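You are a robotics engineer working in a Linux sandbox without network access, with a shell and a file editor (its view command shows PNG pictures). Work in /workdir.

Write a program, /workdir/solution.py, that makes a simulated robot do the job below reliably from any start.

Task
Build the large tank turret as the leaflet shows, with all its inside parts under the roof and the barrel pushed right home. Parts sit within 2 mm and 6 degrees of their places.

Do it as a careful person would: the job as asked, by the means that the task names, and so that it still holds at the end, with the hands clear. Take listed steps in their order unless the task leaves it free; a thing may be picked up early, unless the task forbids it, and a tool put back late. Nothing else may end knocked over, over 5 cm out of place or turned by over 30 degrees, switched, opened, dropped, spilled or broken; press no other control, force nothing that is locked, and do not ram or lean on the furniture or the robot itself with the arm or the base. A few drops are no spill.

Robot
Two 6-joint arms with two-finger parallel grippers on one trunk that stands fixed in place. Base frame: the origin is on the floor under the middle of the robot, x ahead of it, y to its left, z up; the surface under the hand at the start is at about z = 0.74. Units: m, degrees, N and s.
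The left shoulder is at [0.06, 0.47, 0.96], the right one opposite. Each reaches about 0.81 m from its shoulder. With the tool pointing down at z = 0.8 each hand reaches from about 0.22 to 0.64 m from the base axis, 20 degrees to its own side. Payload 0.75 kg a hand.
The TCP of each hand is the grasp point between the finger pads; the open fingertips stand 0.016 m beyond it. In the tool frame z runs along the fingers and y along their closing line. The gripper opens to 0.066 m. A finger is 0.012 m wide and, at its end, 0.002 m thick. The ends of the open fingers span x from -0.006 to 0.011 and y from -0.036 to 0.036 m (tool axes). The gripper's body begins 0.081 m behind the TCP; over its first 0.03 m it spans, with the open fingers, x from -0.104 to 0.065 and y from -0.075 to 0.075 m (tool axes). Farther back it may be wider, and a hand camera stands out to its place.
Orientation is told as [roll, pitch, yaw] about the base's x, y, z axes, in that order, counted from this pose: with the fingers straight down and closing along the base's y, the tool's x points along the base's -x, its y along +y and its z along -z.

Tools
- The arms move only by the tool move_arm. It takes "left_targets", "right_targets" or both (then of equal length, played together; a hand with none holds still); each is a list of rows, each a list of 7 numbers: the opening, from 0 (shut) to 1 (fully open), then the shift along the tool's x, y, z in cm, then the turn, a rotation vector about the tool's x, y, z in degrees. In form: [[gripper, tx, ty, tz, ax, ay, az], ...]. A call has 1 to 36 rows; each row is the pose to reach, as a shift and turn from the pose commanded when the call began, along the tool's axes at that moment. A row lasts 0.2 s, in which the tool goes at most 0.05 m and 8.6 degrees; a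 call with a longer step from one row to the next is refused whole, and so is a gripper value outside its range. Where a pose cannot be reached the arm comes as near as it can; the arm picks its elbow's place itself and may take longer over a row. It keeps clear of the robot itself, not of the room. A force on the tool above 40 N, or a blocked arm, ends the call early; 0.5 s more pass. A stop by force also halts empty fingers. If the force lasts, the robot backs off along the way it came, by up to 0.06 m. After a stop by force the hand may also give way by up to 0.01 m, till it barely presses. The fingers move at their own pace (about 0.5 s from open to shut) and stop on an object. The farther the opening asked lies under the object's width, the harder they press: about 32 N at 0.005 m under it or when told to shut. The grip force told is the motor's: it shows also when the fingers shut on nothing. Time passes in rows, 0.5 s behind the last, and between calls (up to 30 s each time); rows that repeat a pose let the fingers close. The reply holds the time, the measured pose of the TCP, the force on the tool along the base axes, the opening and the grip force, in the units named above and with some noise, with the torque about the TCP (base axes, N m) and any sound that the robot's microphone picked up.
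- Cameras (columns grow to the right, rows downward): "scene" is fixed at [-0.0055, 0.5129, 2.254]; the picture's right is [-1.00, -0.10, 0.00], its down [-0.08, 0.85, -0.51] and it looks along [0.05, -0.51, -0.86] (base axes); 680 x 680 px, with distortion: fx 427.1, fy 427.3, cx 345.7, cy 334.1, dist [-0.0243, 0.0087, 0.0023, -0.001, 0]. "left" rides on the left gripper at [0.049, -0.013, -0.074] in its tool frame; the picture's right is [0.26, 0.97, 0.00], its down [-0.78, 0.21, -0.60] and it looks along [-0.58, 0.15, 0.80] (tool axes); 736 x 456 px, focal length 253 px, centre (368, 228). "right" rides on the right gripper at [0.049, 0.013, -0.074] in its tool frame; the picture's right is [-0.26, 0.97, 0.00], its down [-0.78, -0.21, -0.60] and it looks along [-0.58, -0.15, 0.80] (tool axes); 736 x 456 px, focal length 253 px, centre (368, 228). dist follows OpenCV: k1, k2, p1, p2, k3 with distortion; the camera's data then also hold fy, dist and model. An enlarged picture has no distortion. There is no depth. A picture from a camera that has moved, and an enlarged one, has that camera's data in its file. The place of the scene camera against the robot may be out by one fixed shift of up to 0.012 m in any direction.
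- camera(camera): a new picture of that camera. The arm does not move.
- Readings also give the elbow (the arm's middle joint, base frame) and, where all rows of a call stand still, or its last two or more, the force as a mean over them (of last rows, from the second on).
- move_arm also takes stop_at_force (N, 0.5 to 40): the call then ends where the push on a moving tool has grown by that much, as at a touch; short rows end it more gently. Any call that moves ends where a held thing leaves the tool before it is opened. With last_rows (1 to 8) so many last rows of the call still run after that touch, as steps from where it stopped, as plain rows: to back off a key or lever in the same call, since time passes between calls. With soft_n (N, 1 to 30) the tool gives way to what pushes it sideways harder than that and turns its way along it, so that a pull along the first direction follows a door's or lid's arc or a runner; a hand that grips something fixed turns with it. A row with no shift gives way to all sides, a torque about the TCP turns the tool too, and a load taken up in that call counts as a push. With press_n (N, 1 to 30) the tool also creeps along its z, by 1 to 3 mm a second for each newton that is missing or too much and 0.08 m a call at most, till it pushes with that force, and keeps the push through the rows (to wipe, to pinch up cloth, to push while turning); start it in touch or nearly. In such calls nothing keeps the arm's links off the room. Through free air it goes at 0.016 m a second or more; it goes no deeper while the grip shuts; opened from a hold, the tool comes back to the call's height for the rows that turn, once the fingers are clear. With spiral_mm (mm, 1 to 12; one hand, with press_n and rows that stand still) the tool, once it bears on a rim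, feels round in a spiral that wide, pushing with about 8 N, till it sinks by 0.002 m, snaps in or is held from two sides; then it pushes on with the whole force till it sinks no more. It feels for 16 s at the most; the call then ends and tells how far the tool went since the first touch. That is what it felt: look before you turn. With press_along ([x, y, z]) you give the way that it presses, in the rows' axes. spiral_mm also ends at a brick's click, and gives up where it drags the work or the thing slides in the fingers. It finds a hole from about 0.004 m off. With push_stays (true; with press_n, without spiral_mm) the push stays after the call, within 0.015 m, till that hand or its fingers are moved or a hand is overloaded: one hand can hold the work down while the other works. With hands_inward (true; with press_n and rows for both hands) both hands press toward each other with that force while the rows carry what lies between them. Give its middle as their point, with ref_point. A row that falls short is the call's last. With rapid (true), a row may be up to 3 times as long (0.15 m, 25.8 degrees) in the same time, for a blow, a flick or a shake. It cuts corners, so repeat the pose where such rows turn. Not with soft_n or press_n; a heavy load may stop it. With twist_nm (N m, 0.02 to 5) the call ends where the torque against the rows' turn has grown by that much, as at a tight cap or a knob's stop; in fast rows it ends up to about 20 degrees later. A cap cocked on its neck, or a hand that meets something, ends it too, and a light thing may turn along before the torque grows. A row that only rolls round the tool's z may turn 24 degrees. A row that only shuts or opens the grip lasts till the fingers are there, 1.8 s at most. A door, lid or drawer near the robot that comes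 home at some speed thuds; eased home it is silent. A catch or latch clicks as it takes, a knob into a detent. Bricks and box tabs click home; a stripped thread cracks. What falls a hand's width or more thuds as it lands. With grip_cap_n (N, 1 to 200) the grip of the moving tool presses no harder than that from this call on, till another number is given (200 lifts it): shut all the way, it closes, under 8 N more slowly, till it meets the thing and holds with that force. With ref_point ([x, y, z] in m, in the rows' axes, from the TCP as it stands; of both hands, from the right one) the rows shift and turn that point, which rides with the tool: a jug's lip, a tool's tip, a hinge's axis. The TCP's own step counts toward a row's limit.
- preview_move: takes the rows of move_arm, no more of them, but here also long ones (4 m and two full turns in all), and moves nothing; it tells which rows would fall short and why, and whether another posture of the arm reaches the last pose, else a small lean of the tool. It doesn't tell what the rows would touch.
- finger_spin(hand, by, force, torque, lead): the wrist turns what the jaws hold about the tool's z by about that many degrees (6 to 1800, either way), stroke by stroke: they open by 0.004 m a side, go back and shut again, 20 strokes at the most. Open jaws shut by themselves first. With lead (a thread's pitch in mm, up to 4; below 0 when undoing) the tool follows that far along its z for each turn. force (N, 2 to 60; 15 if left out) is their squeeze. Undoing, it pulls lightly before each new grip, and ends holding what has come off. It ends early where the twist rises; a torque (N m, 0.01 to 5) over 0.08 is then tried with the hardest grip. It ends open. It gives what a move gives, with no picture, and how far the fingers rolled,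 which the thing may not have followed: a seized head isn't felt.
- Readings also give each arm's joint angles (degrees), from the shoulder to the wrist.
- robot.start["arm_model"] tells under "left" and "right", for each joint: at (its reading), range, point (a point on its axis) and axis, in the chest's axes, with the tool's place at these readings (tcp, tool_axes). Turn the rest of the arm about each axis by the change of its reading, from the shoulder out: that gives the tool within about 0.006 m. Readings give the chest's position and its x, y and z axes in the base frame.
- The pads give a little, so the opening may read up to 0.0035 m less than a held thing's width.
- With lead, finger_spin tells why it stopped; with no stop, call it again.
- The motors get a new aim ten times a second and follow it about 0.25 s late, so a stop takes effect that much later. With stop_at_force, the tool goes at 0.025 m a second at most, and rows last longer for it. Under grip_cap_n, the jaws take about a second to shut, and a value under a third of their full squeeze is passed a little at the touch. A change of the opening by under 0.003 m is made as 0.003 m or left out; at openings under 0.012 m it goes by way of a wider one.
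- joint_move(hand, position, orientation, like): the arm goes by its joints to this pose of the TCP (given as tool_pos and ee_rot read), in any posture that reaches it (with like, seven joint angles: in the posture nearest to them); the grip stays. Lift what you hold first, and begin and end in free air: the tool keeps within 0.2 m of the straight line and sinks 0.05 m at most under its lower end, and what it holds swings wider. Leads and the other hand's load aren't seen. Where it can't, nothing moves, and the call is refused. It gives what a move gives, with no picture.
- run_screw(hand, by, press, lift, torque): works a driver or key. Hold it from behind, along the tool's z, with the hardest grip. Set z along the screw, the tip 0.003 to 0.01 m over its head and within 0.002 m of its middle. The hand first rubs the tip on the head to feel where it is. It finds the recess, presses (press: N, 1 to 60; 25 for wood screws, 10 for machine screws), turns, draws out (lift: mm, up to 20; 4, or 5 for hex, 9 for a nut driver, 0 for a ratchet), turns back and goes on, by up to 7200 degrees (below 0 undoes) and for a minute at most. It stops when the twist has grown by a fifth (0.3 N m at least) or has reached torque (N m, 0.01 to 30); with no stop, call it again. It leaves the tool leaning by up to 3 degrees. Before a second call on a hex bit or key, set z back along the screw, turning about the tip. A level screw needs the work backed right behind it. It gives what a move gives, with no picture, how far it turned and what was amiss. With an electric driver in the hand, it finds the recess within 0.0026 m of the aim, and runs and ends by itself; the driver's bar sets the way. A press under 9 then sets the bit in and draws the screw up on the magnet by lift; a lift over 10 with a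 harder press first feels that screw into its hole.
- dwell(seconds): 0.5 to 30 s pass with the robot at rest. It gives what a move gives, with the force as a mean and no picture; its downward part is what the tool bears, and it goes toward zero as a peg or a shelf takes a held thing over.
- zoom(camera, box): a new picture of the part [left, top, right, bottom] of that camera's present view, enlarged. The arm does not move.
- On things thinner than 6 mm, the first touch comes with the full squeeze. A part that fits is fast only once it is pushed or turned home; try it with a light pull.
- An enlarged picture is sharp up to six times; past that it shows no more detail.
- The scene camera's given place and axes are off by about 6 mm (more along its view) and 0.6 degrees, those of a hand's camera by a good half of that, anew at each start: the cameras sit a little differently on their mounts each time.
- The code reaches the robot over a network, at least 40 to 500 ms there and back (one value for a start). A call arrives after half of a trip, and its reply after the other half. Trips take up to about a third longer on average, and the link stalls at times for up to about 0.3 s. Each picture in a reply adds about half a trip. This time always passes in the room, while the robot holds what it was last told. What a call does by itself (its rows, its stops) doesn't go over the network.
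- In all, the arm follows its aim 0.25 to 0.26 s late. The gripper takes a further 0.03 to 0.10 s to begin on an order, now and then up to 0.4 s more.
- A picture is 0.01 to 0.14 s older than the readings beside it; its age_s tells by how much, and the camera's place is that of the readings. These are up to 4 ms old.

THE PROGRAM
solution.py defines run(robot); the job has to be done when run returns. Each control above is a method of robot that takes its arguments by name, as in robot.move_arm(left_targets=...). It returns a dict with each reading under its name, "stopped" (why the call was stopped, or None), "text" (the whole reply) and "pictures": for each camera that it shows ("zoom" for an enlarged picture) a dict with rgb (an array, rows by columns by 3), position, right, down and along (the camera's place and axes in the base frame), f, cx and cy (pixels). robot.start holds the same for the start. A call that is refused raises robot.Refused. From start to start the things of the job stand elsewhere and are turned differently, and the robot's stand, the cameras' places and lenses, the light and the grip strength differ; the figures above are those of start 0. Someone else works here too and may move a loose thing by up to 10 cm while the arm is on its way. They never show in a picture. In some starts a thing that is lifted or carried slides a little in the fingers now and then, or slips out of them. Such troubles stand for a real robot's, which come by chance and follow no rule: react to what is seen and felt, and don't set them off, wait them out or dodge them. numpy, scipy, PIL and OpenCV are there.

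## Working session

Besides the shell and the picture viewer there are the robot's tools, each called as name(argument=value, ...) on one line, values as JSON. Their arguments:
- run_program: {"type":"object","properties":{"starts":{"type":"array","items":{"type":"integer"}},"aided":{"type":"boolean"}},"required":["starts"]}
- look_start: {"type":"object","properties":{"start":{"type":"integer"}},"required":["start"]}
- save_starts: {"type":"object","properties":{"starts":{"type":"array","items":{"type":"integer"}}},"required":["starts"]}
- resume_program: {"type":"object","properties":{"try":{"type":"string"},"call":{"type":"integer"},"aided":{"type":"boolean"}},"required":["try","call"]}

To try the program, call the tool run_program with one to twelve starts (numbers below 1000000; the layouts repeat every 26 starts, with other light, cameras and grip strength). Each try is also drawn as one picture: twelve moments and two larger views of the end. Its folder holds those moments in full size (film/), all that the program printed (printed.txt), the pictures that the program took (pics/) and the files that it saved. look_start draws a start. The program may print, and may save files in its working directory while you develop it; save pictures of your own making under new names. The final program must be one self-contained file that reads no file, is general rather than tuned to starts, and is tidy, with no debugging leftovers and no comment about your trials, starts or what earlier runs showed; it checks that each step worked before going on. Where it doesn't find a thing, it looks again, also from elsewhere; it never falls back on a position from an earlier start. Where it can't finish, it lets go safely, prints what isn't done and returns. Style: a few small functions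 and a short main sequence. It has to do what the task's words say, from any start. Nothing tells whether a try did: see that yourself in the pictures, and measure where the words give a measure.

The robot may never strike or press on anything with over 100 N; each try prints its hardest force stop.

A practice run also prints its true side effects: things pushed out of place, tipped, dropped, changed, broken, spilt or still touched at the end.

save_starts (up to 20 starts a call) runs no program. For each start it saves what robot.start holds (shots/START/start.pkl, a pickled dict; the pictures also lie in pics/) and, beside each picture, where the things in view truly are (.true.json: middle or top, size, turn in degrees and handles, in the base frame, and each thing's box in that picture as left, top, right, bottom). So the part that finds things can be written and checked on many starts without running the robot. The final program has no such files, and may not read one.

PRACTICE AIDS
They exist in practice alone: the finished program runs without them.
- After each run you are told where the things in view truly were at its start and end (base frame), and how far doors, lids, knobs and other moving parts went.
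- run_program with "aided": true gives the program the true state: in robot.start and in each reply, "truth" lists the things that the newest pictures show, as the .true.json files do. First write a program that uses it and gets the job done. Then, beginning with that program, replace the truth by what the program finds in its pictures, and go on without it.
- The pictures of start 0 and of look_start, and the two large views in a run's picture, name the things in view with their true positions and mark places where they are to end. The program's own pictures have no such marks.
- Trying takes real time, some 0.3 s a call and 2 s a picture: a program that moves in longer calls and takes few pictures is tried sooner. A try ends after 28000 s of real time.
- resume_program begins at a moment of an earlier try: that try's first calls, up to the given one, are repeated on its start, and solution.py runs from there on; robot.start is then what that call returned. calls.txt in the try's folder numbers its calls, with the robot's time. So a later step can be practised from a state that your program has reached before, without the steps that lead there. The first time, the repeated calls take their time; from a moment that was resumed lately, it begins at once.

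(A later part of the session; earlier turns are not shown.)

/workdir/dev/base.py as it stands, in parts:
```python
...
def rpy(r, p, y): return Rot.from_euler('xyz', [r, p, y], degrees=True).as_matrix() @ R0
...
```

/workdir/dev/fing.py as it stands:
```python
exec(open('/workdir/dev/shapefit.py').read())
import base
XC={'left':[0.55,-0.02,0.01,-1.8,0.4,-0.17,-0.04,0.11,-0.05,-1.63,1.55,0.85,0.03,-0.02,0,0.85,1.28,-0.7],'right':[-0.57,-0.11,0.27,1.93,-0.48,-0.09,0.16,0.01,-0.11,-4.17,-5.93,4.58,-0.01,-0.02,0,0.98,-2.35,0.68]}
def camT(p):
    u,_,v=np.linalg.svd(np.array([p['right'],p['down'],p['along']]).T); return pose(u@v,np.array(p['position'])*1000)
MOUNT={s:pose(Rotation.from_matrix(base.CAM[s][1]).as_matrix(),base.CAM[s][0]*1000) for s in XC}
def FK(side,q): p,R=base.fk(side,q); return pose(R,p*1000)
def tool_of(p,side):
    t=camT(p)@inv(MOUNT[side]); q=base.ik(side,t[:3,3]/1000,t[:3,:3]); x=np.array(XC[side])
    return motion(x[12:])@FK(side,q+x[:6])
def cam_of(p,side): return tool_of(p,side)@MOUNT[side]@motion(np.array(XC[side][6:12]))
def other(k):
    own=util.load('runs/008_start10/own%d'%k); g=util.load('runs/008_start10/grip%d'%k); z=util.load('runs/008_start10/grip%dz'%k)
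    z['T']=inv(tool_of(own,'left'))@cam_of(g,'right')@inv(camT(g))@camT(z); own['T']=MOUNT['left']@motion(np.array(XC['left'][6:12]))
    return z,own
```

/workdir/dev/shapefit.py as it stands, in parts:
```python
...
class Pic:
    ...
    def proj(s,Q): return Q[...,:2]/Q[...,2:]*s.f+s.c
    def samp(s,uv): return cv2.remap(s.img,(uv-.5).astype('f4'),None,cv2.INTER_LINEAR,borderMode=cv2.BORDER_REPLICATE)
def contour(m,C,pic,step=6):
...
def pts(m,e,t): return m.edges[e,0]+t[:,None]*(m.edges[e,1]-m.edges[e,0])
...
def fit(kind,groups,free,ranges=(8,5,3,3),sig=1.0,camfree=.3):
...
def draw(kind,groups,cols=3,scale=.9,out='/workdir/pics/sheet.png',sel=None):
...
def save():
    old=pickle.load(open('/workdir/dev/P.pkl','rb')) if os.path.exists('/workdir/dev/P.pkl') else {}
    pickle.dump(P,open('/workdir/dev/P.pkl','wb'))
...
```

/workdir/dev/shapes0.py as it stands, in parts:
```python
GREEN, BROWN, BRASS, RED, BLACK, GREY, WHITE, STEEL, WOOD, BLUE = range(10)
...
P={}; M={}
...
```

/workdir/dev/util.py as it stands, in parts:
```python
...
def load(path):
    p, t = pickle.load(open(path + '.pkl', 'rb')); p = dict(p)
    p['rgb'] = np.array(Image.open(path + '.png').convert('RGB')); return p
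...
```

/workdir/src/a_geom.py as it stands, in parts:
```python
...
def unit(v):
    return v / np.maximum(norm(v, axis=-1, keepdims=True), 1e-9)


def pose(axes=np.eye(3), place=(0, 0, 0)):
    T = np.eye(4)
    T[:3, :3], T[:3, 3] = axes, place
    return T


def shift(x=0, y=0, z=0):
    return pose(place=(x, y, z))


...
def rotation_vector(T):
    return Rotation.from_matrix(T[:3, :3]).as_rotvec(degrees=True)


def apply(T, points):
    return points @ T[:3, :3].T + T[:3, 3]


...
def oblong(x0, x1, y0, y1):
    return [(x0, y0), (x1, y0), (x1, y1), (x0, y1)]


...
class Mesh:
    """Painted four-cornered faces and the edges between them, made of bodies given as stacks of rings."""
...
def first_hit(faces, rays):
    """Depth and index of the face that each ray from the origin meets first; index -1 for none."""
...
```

```bash
cd /workdir; head -75 runs/012_start1/printed.txt
```

```text
left cmd [0.42 0.17 0.86] [  0.   0. -30.] err [ 0.5 -3.3  6.9] [-0.7 -0.2  0.1] [1.1, -1.6, 3.0] [39.9, 28.9, 0.0, 86.2, 0.5, 64.4, 9.7] 
move     3.0 [-16.0 -13.3 -12.3] [-0.1 -0.3  0.4  0.2 -0.2 -0.7] [-8.1  7.2 -0.5]
dwell    4.4 [ 0.1 -0.5  0.1] [-0.1 -0.3  0.3  0.3 -0.1 -0.7] [-8.3  8.8 -0.3]
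dwell    5.8 [ 0.3 -0.8  0.1] [-0.1 -0.2  0.2  0.3 -0.1 -0.7] [-6.7  6.3  0.4]
dwell    7.1 [ 0.4 -0.9  0.1] [-0.1 -0.2  0.2  0.3 -0.1 -0.6] [-6.1  7.0  0.3]
dwell    8.4 [ 0.5 -1.1  0.2] [-0.1 -0.2  0.2  0.3 -0.1 -0.6] [-5.8  5.4  0.4]
dwell    9.8 [ 0.6 -1.2  0.2] [-0.1 -0.2  0.1  0.3 -0.1 -0.6] [-5.6  6.5  0.9]
dwell5   15.7 [ 1.1 -1.6  0.3] [-0.0 -0.1  0.0  0.3  0.0 -0.6] [-4.0  3.7  1.5]
still    16.8 [ 1.1 -1.7  0.3] [-0.0 -0.1  0.0  0.3  0.0 -0.6] [-3.6  4.9  0.8]
still    17.9 [ 1.1 -1.7  0.3] [-0.0 -0.1  0.0  0.3  0.0 -0.6] [-4.4  4.4  0.3]
still    19.0 [ 1.1 -1.8  0.3] [-0.0 -0.1  0.0  0.3  0.0 -0.6] [-3.8  3.3 -0.1]
still    20.1 [ 1.2 -1.9  0.3] [-0.0 -0.1 -0.1  0.3  0.0 -0.6] [-3.8  3.5 -0.3]
still    21.2 [ 1.2 -1.9  0.2] [-0.0 -0.1 -0.1  0.3  0.0 -0.6] [-2.5  2.8  0.5]
still    22.3 [ 1.2 -2.0  0.2] [-0.0 -0.1 -0.1  0.3  0.0 -0.6] [-2.8  2.7  1.2]
centred  23.4 [ 1.5 -1.2  0.2] [ 0.3  0.6 -0.5  0.2  0.2 -0.3] [ 4.7 -4.6 -1.3]
centred  24.4 [ 1.6 -1.1  0.3] [ 0.3  0.6 -0.5  0.2  0.2 -0.3] [ 5.9 -6.1 -0.7]
centred  25.5 [ 1.5 -1.0  0.3] [ 0.3  0.6 -0.4  0.2  0.2 -0.3] [ 5.1 -4.7 -2.1]
centred  26.5 [ 1.5 -1.0  0.3] [ 0.3  0.6 -0.4  0.2  0.2 -0.3] [ 5.2 -4.5 -0.7]
centred  27.6 [ 1.5 -0.9  0.4] [ 0.3  0.6 -0.4  0.2  0.2 -0.3] [ 4.7 -4.7 -1.2]
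centred  28.7 [ 1.5 -0.8  0.4] [ 0.3  0.6 -0.4  0.2  0.2 -0.3] [ 4.2 -4.9 -1.2]
down1    31.0 [ 0.0  0.2 -1.7] [ 0.3 -0.3 -0.7  0.2  0.2 -0.1] [ 1.0 -0.7  3.4]
down1    32.1 [-0.1  0.2 -2.1] [ 0.3 -0.4 -0.7  0.2  0.2 -0.1] [ 1.5 -1.7  3.5]
down1    33.2 [-0.1  0.0 -3.3] [ 0.3 -0.3 -0.7  0.1  0.3 -0.1] [ 1.5 -1.6  4.3]
down1    34.2 [ 0.3  0.3 -4.4] [ 0.3 -0.2 -0.8  0.1  0.2 -0.1] [ 1.1 -1.4  3.5]
down1    35.3 [-0.2  0.3 -5.5] [ 0.3 -0.2 -0.7  0.1  0.3 -0.1] [ 1.4 -1.3  3.8]
down1    36.4 [-0.5  0.7 -6.7] [ 0.3 -0.3 -0.6  0.1  0.1 -0.1] [ 1.2 -1.0  2.4]
down1    37.5 [-0.5  0.7 -7.0] [ 0.3 -0.4 -0.5  0.1  0.1 -0.1] [ 0.6 -0.8  3.0]
down1    38.5 [-0.3  0.6 -8.5] [ 0.2 -0.4 -0.6  0.1  0.1 -0.1] [ 1.5 -0.9  2.8]
down1    39.6 [-0.2  0.6 -9.8] [ 0.2 -0.3 -0.5  0.1  0.1 -0.1] [ 1.1 -1.3  3.8]
down1    40.7 [ -0.2   0.6 -10.7] [ 0.2 -0.3 -0.5  0.1  0.1 -0.1] [ 0.6 -0.9  3.3]
down1    41.8 [ -0.1   0.5 -11.8] [ 0.2 -0.3 -0.6  0.1  0.1 -0.1] [ 0.6 -0.9  2.3]
down1    42.9 [  0.1   0.5 -12.9] [ 0.2 -0.3 -0.6  0.1  0.0 -0.1] [ 0.8 -1.0  3.6]
down1    43.9 [ -0.2   0.6 -13.9] [ 0.2 -0.4 -0.5  0.1 -0.0 -0.1] [ 0.4 -2.5  3.4]
down1    45.0 [ -0.6   1.0 -14.7] [ 0.2 -0.4 -0.3  0.1 -0.1 -0.1] [ 0.4 -1.3  4.2]
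down3    47.2 [ -0.7   1.2 -17.7] [ 0.2 -0.4 -0.4  0.1  0.1 -0.1] [ 0.2 -0.5  3.3]
down3    49.5 [ -0.8   1.5 -21.3] [ 0.2 -0.4 -0.3  0.1  0.1 -0.0] [ 0.0  0.3  4.0]
down3    51.8 [ -0.3   1.0 -23.7] [ 0.2 -0.4 -0.4  0.1  0.1 -0.0] [ 0.1 -0.9  2.9]
down3    54.1 [ -0.2   1.0 -25.6] [ 0.2 -0.5 -0.4  0.1  0.2 -0.0] [ 1.3 -1.9  2.2]
down3    56.4 [ -0.4   0.9 -29.4] [ 0.2 -0.4 -0.4  0.1  0.2 -0.0] [ 0.2 -0.6  2.2]
down3    58.6 [ -0.2   0.9 -32.3] [ 0.2 -0.4 -0.5  0.1  0.2  0.0] [-0.3 -1.2  3.6]
down3    60.9 [  0.0   0.8 -35.4] [ 0.2 -0.4 -0.5  0.1  0.2  0.0] [ 0.4  0.2  4.3]
down3    63.2 [  0.2   0.6 -38.8] [ 0.2 -0.4 -0.5  0.1  0.1 -0.1] [ 2.3 -2.2  3.6]
[array([ 0.4,  0.1,  0.8])]
touch    65.6 [ 0.0  0.0 -2.5] [ 0.2 -0.3 -0.8  0.5  0.3 -0.4] [ 0.6 -1.4  3.1]
touch    66.6 [-0.4  0.7 -5.1] [ 0.2 -0.2 -0.7  0.5  0.4 -0.4] [-0.6  0.6  3.7]
touch    67.7 [-0.3  0.5 -6.9] [ 0.2 -0.2 -0.7  0.5  0.4 -0.4] [-1.0  0.7  3.8]
touch    68.7 [-0.1  0.5 -8.7] [ 0.2 -0.3 -0.7  0.4  0.4 -0.4] [-0.2 -0.3  2.4]
touch    69.8 [  0.0   0.7 -10.4] [ 0.2 -0.3 -0.7  0.4  0.4 -0.4] [ 0.1  0.7  3.6]
touch    70.9 [ -0.1   0.6 -11.9] [ 0.2 -0.4 -0.7  0.4  0.4 -0.3] [ 0.4 -0.4  3.6]
touch    71.9 [ -0.3   0.7 -13.7] [ 0.2 -0.4 -0.7  0.4  0.5 -0.3] [-0.7  0.5  3.5]
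touch    73.0 [ -0.2   0.7 -13.9] [ 0.2 -0.7 -0.6  0.4  0.6 -0.3] [-1.5  1.0  8.8]
touch    74.1 [ -0.1   0.7 -13.9] [ 0.2 -0.9 -0.6  0.4  0.9 -0.3] [-6.4  4.9 11.3]
touch    75.2 [ -0.1   0.7 -14.0] [ 0.2 -1.1 -0.6  0.4  1.1 -0.3] [-1.3  1.6 13.6]
touch    76.3 [  0.0   0.7 -14.0] [ 0.2 -1.4 -0.5  0.4  1.2 -0.3] [-4.0  2.8 17.8]
touch    77.4 [  0.0   0.7 -14.0] [ 0.2 -1.6 -0.5  0.4  1.5 -0.3] [-4.9  3.8 19.7]
touch    78.4 [  0.1   0.7 -14.1] [ 0.2 -1.9 -0.5  0.4  1.7 -0.3] [-7.7  7.3 22.5]
touch    79.4 [  0.2   0.7 -14.1] [ 0.1 -2.1 -0.5  0.4  1.9 -0.3] [-10.2   9.7  25.3]
stop     84.8 [ -0.3   1.4 -14.2] [ 0.0  0.1 -0.2 -0.0  0.1  0.0] [ 3.0 -3.1  1.3]
time_s: 84.8
left_tool_pos: [0.4085, 0.1509, 0.7641]
left_ee_rot: [-1.7, 1.3, -29.5]
left_wrist_force: [3.0, -3.1, 1.3]
left_ft_torque: [0.01, 0.01, -0.04]
left_opening: 0.0
left_grasp_force: 24.5
left_joint angles: [41.7, 40.5, 0.0, 87.7, 2.4, 52.8, 10.7]
left_elbow: [0.2391, 0.3099, 1.1488]
right_tool_pos: [0.4185, -0.3316, 1.0098]
right_ee_rot: [-0.1, 1.1, 0.2]
right_wrist_force: [-0.3, 0.6, 0.9]
right_ft_torque: [0.0, -0.04, -0.01]
right_opening: 0.066
right_grasp_force: 0.0
right_joint angles: [21.0, 6.2, 0.0, 92.0, 0.3, 83.0, 20.7]
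right_elbow: [0.145, -0.437, 1.2519]
```

```bash
cd /workdir; cat >> dev/shapes0.py <<'E'
P['tip']=dict(z0=16.5,a0=-1,b0=9,i0=0,o0=1.8, z1=-26,a1=-18,b1=17,i1=4.3,o1=20.5,half=33)
def tips(p):
    out=[]
    for s in (1,-1):
        R=[np.c_[oblong(p['a%d'%k],p['b%d'%k],*sorted((s*(p['half']+p['i%d'%k]),s*(p['half']+p['o%d'%k])))),[p['z%d'%k]]*4] for k in (1,0)]
        out.append((np.array([0*R[0]+R[0].mean(0)]+R+[0*R[0]+R[-1].mean(0)]),BLACK))
    m=Mesh(*out); m.marked[:]=False; top=(m.edges[:,:,2]<-20).all(1); m.sides[top]=0
    return m
M['tip']=tips
E
cat > /tmp/a.py <<'E'
exec(open('/workdir/dev/fing.py').read())
G=[]; m=M['tip'](P['tip']); sides=[]
for s in range(26):
    st=pickle.load(open(f'shots/{s}/start.pkl','rb'))
    for side in ('left','right'):
        p=dict(st['pictures'][side]); tool=pose(base.rpy(*st[side+'_ee_rot']),np.array(st[side+'_tool_pos'])*1000)
        p['T']=inv(tool)@camT(p); pic=Pic(p,name=f'{s}{side}')
        if s<3: print(p['f'],p['cx'],p['cy'],p['T'][:3,3],rotation_vector(inv(MOUNT[side])@p['T']),st[side+'_opening'],{k:v for k,v in p.items() if k in('dist','fy','age_s')})
        pic.pose=MOUNT[side]; Cc=inv(pic.pose); e,t=contour(m,Cc,pic); Q=pts(m,e,t)
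        uv=pic.proj(apply(Cc,Q)); n=unit(pic.proj(apply(Cc,pts(m,e,t+.01)))-uv)@[[0,1],[-1,0]]
        ins=first_hit(apply(Cc,m.faces),np.c_[(uv+n*1.5-pic.c)/pic.f,np.ones(len(uv))])[1]>=0; n=n*np.where(ins,-1,1)[:,None]
        S=np.array(list(itertools.product(np.arange(-13,13.1,1),repeat=3))); U=pic.proj(apply(Cc,Q[None]+S[:,None]))
        sc=np.clip((pic.samp(U+2*n)-pic.samp(U-2*n)).mean(2),-2,2).mean(1)
        G.append([shift(*S[sc.argmax()]),[pic],np.array([.3,.3,.3,3.5,3.5,3.5])]); sides.append(side)
import io,contextlib
def quiet(*a,**k):
    b=io.StringIO()
    with contextlib.redirect_stdout(b): fit(*a,**k)
    return b.getvalue().split('\n')[0]
for g in G: quiet('tip',[g],[],(5,3),camfree=.01)
free=['a0','b0','o0','a1','b1','i1','o1']
for it in range(3):
    for k in range(0,52,13): print(quiet('tip',G[k:k+13],free,(3,),camfree=.01,sig=.5))
    for g in G: quiet('tip',[g],[],(3,3),camfree=.01)
A=np.array([np.r_[rotation_vector(g[0]),g[0][:3,3]] for g in G]); print(A[0::2].mean(0),A[0::2].std(0),A[1::2].mean(0),A[1::2].std(0)); print(A[20:22]); print(np.abs(A).max(0))
draw('tip',G[:12],cols=3,scale=.85); save()
E
time python /tmp/a.py; python - <<'E'
import pickle
st=pickle.load(open('/workdir/shots/0/start.pkl','rb')); print(st.keys()); print(st['arm_model']['left'])
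E
```

```text
253.0 368.0 228.0 [ 49.41 -13.59 -74.17] [0.01 0.   0.02] 0.0661 {'age_s': 0.029}
253.0 368.0 228.0 [ 48.83  13.66 -74.16] [ 0.06 -0.    0.03] 0.0661 {'age_s': 0.046}
253.0 368.0 228.0 [ 49.29 -11.45 -74.15] [ 0.02 -0.15  0.03] 0.066 {'age_s': 0.021}
253.0 368.0 228.0 [ 47.25  13.77 -74.16] [-0.04 -0.05  0.03] 0.066 {'age_s': 0.029}
253.0 368.0 228.0 [ 49.15 -13.45 -73.98] [0.03 0.04 0.  ] 0.0659 {'age_s': 0.084}
253.0 368.0 228.0 [ 49.39  13.5  -74.24] [0.09 0.08 0.05] 0.0659 {'age_s': 0.1}
tip a0=-1.16? b0=8.64? o0=1.92? a1=-17.22? b1=16.73? i1=4.37? o1=20.32?
tip a0=-1.21? b0=8.50? o0=1.98? a1=-16.98? b1=16.68? i1=4.20? o1=20.20?
tip a0=-1.18? b0=8.63? o0=1.95? a1=-16.69? b1=16.20? i1=4.09? o1=20.01?
tip a0=-1.36? b0=8.42? o0=2.01? a1=-16.71? b1=16.64? i1=4.01? o1=20.01?
tip a0=-1.35? b0=8.45? o0=1.92? a1=-16.80? b1=16.69? i1=4.06? o1=19.85?
tip a0=-1.31? b0=8.42? o0=1.85? a1=-16.78? b1=16.67? i1=4.05? o1=19.77?
tip a0=-1.40? b0=8.43? o0=1.87? a1=-16.76? b1=16.73? i1=4.01? o1=19.64?
tip a0=-1.38? b0=8.37? o0=1.94? a1=-16.69? b1=16.71? i1=4.00? o1=19.56?
tip a0=-1.40? b0=8.39? o0=1.90? a1=-16.74? b1=16.75? i1=4.01? o1=19.47?
tip a0=-1.35? b0=8.36? o0=1.86? a1=-16.72? b1=16.73? i1=4.00? o1=19.43?
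tip a0=-1.43? b0=8.40? o0=1.87? a1=-16.74? b1=16.79? i1=3.99? o1=19.35?
tip a0=-1.40? b0=8.37? o0=1.87? a1=-16.70? b1=16.76? i1=3.99? o1=19.31?
[-0.15 -0.62  0.08  0.67  0.73 -0.19] [0.2  0.25 0.23 2.65 1.61 3.28] [-0.03 -0.7  -0.17  0.11  0.57 -1.56] [0.23 0.26 0.18 2.98 2.07 3.9 ]
[[-0.23 -0.67  0.21  2.63  1.24 -1.51]
 [ 0.   -1.09  0.22 -2.52  3.53 -8.13]]
[ 0.58  1.16  0.52  6.3   5.49 12.91]
dict_keys(['stopped', 'text', 'time_s', 'left_tool_pos', 'left_ee_rot', 'left_wrist_force', 'left_ft_torque', 'left_opening', 'left_grasp_force', 'left_joint angles', 'left_elbow', 'right_tool_pos', 'right_ee_rot', 'right_wrist_force', 'right_ft_torque', 'right_opening', 'right_grasp_force', 'right_joint angles', 'right_elbow', 'chest position', 'chest axes', 'pictures', 'arm_model'])
{'at': [51.73, 16.18, 0.0, 72.28, 0.03, 92.85, 51.53], 'range': [[-175.0, 175.0], [-104.0, 70.0], [0.0, 0.0], [2.0, 178.0], [-175.0, 175.0], [-105.0, 126.0], [-175.0, 175.0]], 'point': [[0.06, 0.47, -0.0481], [0.06, 0.47, 0.0], [0.06, 0.47, 0.0], [0.1472, 0.3595, 0.2715], [0.271, 0.2025, 0.2769], [0.3329, 0.124, 0.2796], [0.3314, 0.1259, 0.1748]], 'axis': [[0.0, 0.0, -1.0], [0.7851, 0.6193, 0.0], [0.0, 0.0, 0.0], [0.7851, 0.6193, 0.0], [-0.6191, 0.7848, -0.0268], [0.7851, 0.6193, -0.0005], [0.0146, -0.0176, 0.9997]], 'slides': [False, False, False, False, False, False, False], 'tcp': [0.3301, 0.1275, 0.0799], 'tool_axes': [[-0.9999, 0.0025, 0.0138], [0.0028, 0.9998, 0.0176], [-0.0138, 0.0176, -0.9998]]}
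real	0m12.667s
user	0m15.448s
sys	0m0.925s
```

View /workdir/pics/sheet.png

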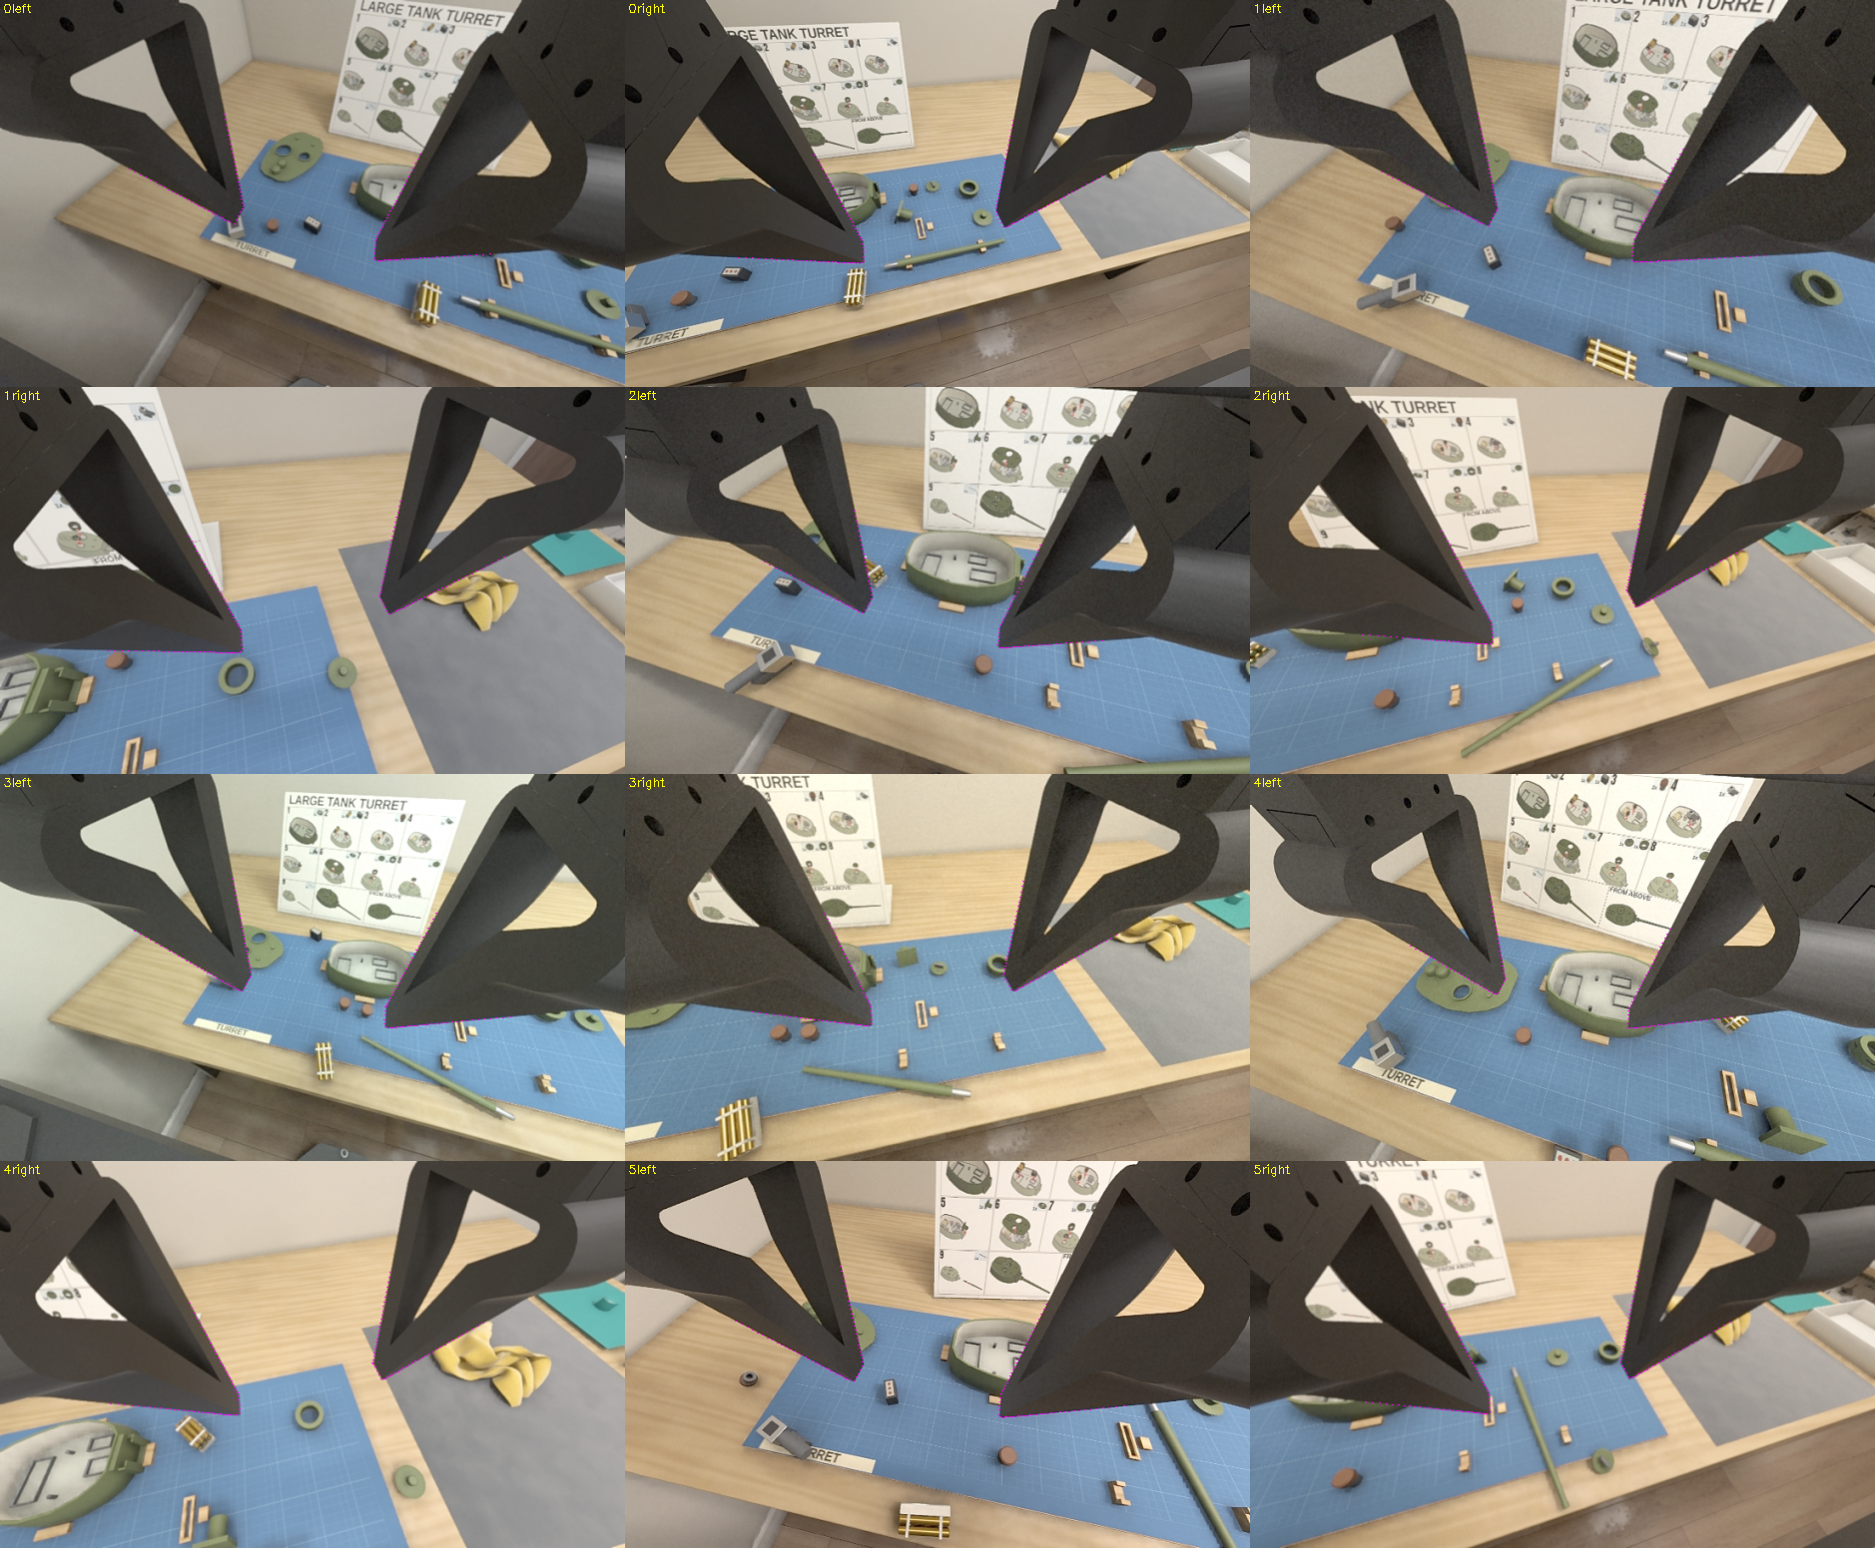

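```bash
cd /workdir; ls; ls src dev runs; cat src/a_geom.py
```

```text
dev
pics
runs
shots
solution.py
src
start0
dev:
P.pkl
allcams.py
base.py
boardfit.py
cams.pkl
cams2.pkl
fing.py
kin.py
shapefit.py
shapes0.py
sheet.py
util.py

runs:
003_start0
004_start0
005_start0
006_start10
007_start10
008_start10
009_start10
010_start10
011_start1
011_start2
011_start4
012_start1

src:
a_geom.py
"""Builds the large tank turret of the leaflet with two arms and their hand cameras.

Lengths are in millimetres, angles in degrees, and poses are 4 x 4 matrices in the base frame.
"""
import itertools

import cv2
import numpy as np
from scipy.optimize import least_squares
from scipy.spatial import cKDTree
from scipy.spatial.transform import Rotation

# ---------------------------------------------------------------- poses and meshes

X, Y, Z = np.eye(3)
inv = np.linalg.inv
norm = np.linalg.norm


class Trouble(Exception):
    """A step did not work out."""


def unit(v):
    return v / np.maximum(norm(v, axis=-1, keepdims=True), 1e-9)


def pose(axes=np.eye(3), place=(0, 0, 0)):
    T = np.eye(4)
    T[:3, :3], T[:3, 3] = axes, place
    return T


def shift(x=0, y=0, z=0):
    return pose(place=(x, y, z))


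def turn(axis, degrees=1):
    return pose(Rotation.from_rotvec(np.multiply(axis, degrees), degrees=True).as_matrix())


def motion(x):
    """The pose with rotation vector x[:3] and shift x[3:]."""
    return shift(*x[3:]) @ turn(x[:3])


def rotation_vector(T):
    return Rotation.from_matrix(T[:3, :3]).as_rotvec(degrees=True)


def apply(T, points):
    return points @ T[:3, :3].T + T[:3, 3]


def lathe(profile, paint, at=np.eye(4), sides=24):
    """A turned body; its (radius, height) profile runs outward, upward and inward."""
    a = np.radians(np.arange(sides) * 360 / sides)
    return apply(at, np.array([np.c_[r * np.cos(a), r * np.sin(a), np.full(sides, z)] for r, z in profile])), paint


def prism(outline, profile, paint):
    """A body over a convex outline; its profile holds (outset, height), with outset None for the middle."""
    outline = np.array(outline, float)
    after = unit(np.roll(outline, -1, 0) - outline) @ [[0, -1], [1, 0]]
    before = np.roll(after, 1, 0)
    mitre = (after + before) / (1 + (after * before).sum(1))[:, None]
    rings = [0 * outline + outline.mean(0) if d is None else outline + d * mitre for d, _ in profile]
    return np.array([np.c_[ring, np.full(len(ring), z)] for ring, (_, z) in zip(rings, profile)]), paint


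def oblong(x0, x1, y0, y1):
    return [(x0, y0), (x1, y0), (x1, y1), (x0, y1)]


def box(x0, x1, y0, y1, z0, z1, paint, at=np.eye(4)):
    rings, _ = prism(oblong(x0, x1, y0, y1), [(None, z0), (0, z0), (0, z1), (None, z1)], paint)
    return apply(at, rings), paint


class Mesh:
    """Painted four-cornered faces and the edges between them, made of bodies given as stacks of rings."""

    def __init__(self, *bodies):
        faces, paints, edges, sides = [], [], [], []
        for rings, paint in bodies:
            ahead = np.roll(rings, -1, 1)
            bands, n = len(rings) - 1, rings.shape[1]
            index = len(paints) + np.arange(bands * n).reshape(bands, n)
            faces.append(np.stack([rings[:-1], ahead[:-1], ahead[1:], rings[1:]], 2).reshape(-1, 4, 3))
            paints += list(np.repeat(np.broadcast_to(paint, bands), n))
            for end, axis in ((ahead[:-1], 0), (rings[1:], 1)):
                edges.append(np.stack([rings[:-1], end], 2).reshape(-1, 2, 3))
                sides.append(np.c_[index.ravel(), np.roll(index, 1, axis).ravel()])
        self.faces, self.paints = np.concatenate(faces), np.array(paints)
        self.edges, self.sides = np.concatenate(edges), np.concatenate(sides)
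        self.normals = unit(np.cross(self.faces[:, 2] - self.faces[:, 0], self.faces[:, 3] - self.faces[:, 1]))
        a, b = self.sides.T
        self.marked = ((self.normals[a] * self.normals[b]).sum(1) < .8) | (self.paints[a] != self.paints[b])
        self.corners = np.unique(self.faces.reshape(-1, 3).round(2), axis=0)
        self.middle = (self.corners.min(0) + self.corners.max(0)) / 2
        self.radius = norm(self.corners - self.middle, axis=1).max()


def first_hit(faces, rays):
    """Depth and index of the face that each ray from the origin meets first; index -1 for none."""
    normals = np.cross(faces[:, 2] - faces[:, 0], faces[:, 3] - faces[:, 1])
    offsets = (normals * faces[:, 0]).sum(1)
    front = np.flatnonzero(offsets < 0)
    walls = np.cross(faces[front], np.roll(faces[front], -1, 1)).astype('f4')
    rays = rays.astype('f4')
    inside = np.ones((len(rays), len(front)), bool)
    for k in range(4):
        inside &= rays @ walls[:, k].T <= 1e-4
    ray, face = np.nonzero(inside)
    face = front[face]
    reach = offsets[face] / np.minimum((rays[ray] * normals[face]).sum(1), -1e-9)
    order = np.argsort(-reach)
    depth, index = np.full(len(rays), np.inf), np.full(len(rays), -1)
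    depth[ray[order]], index[ray[order]] = reach[order], face[order]
    return depth, index
```

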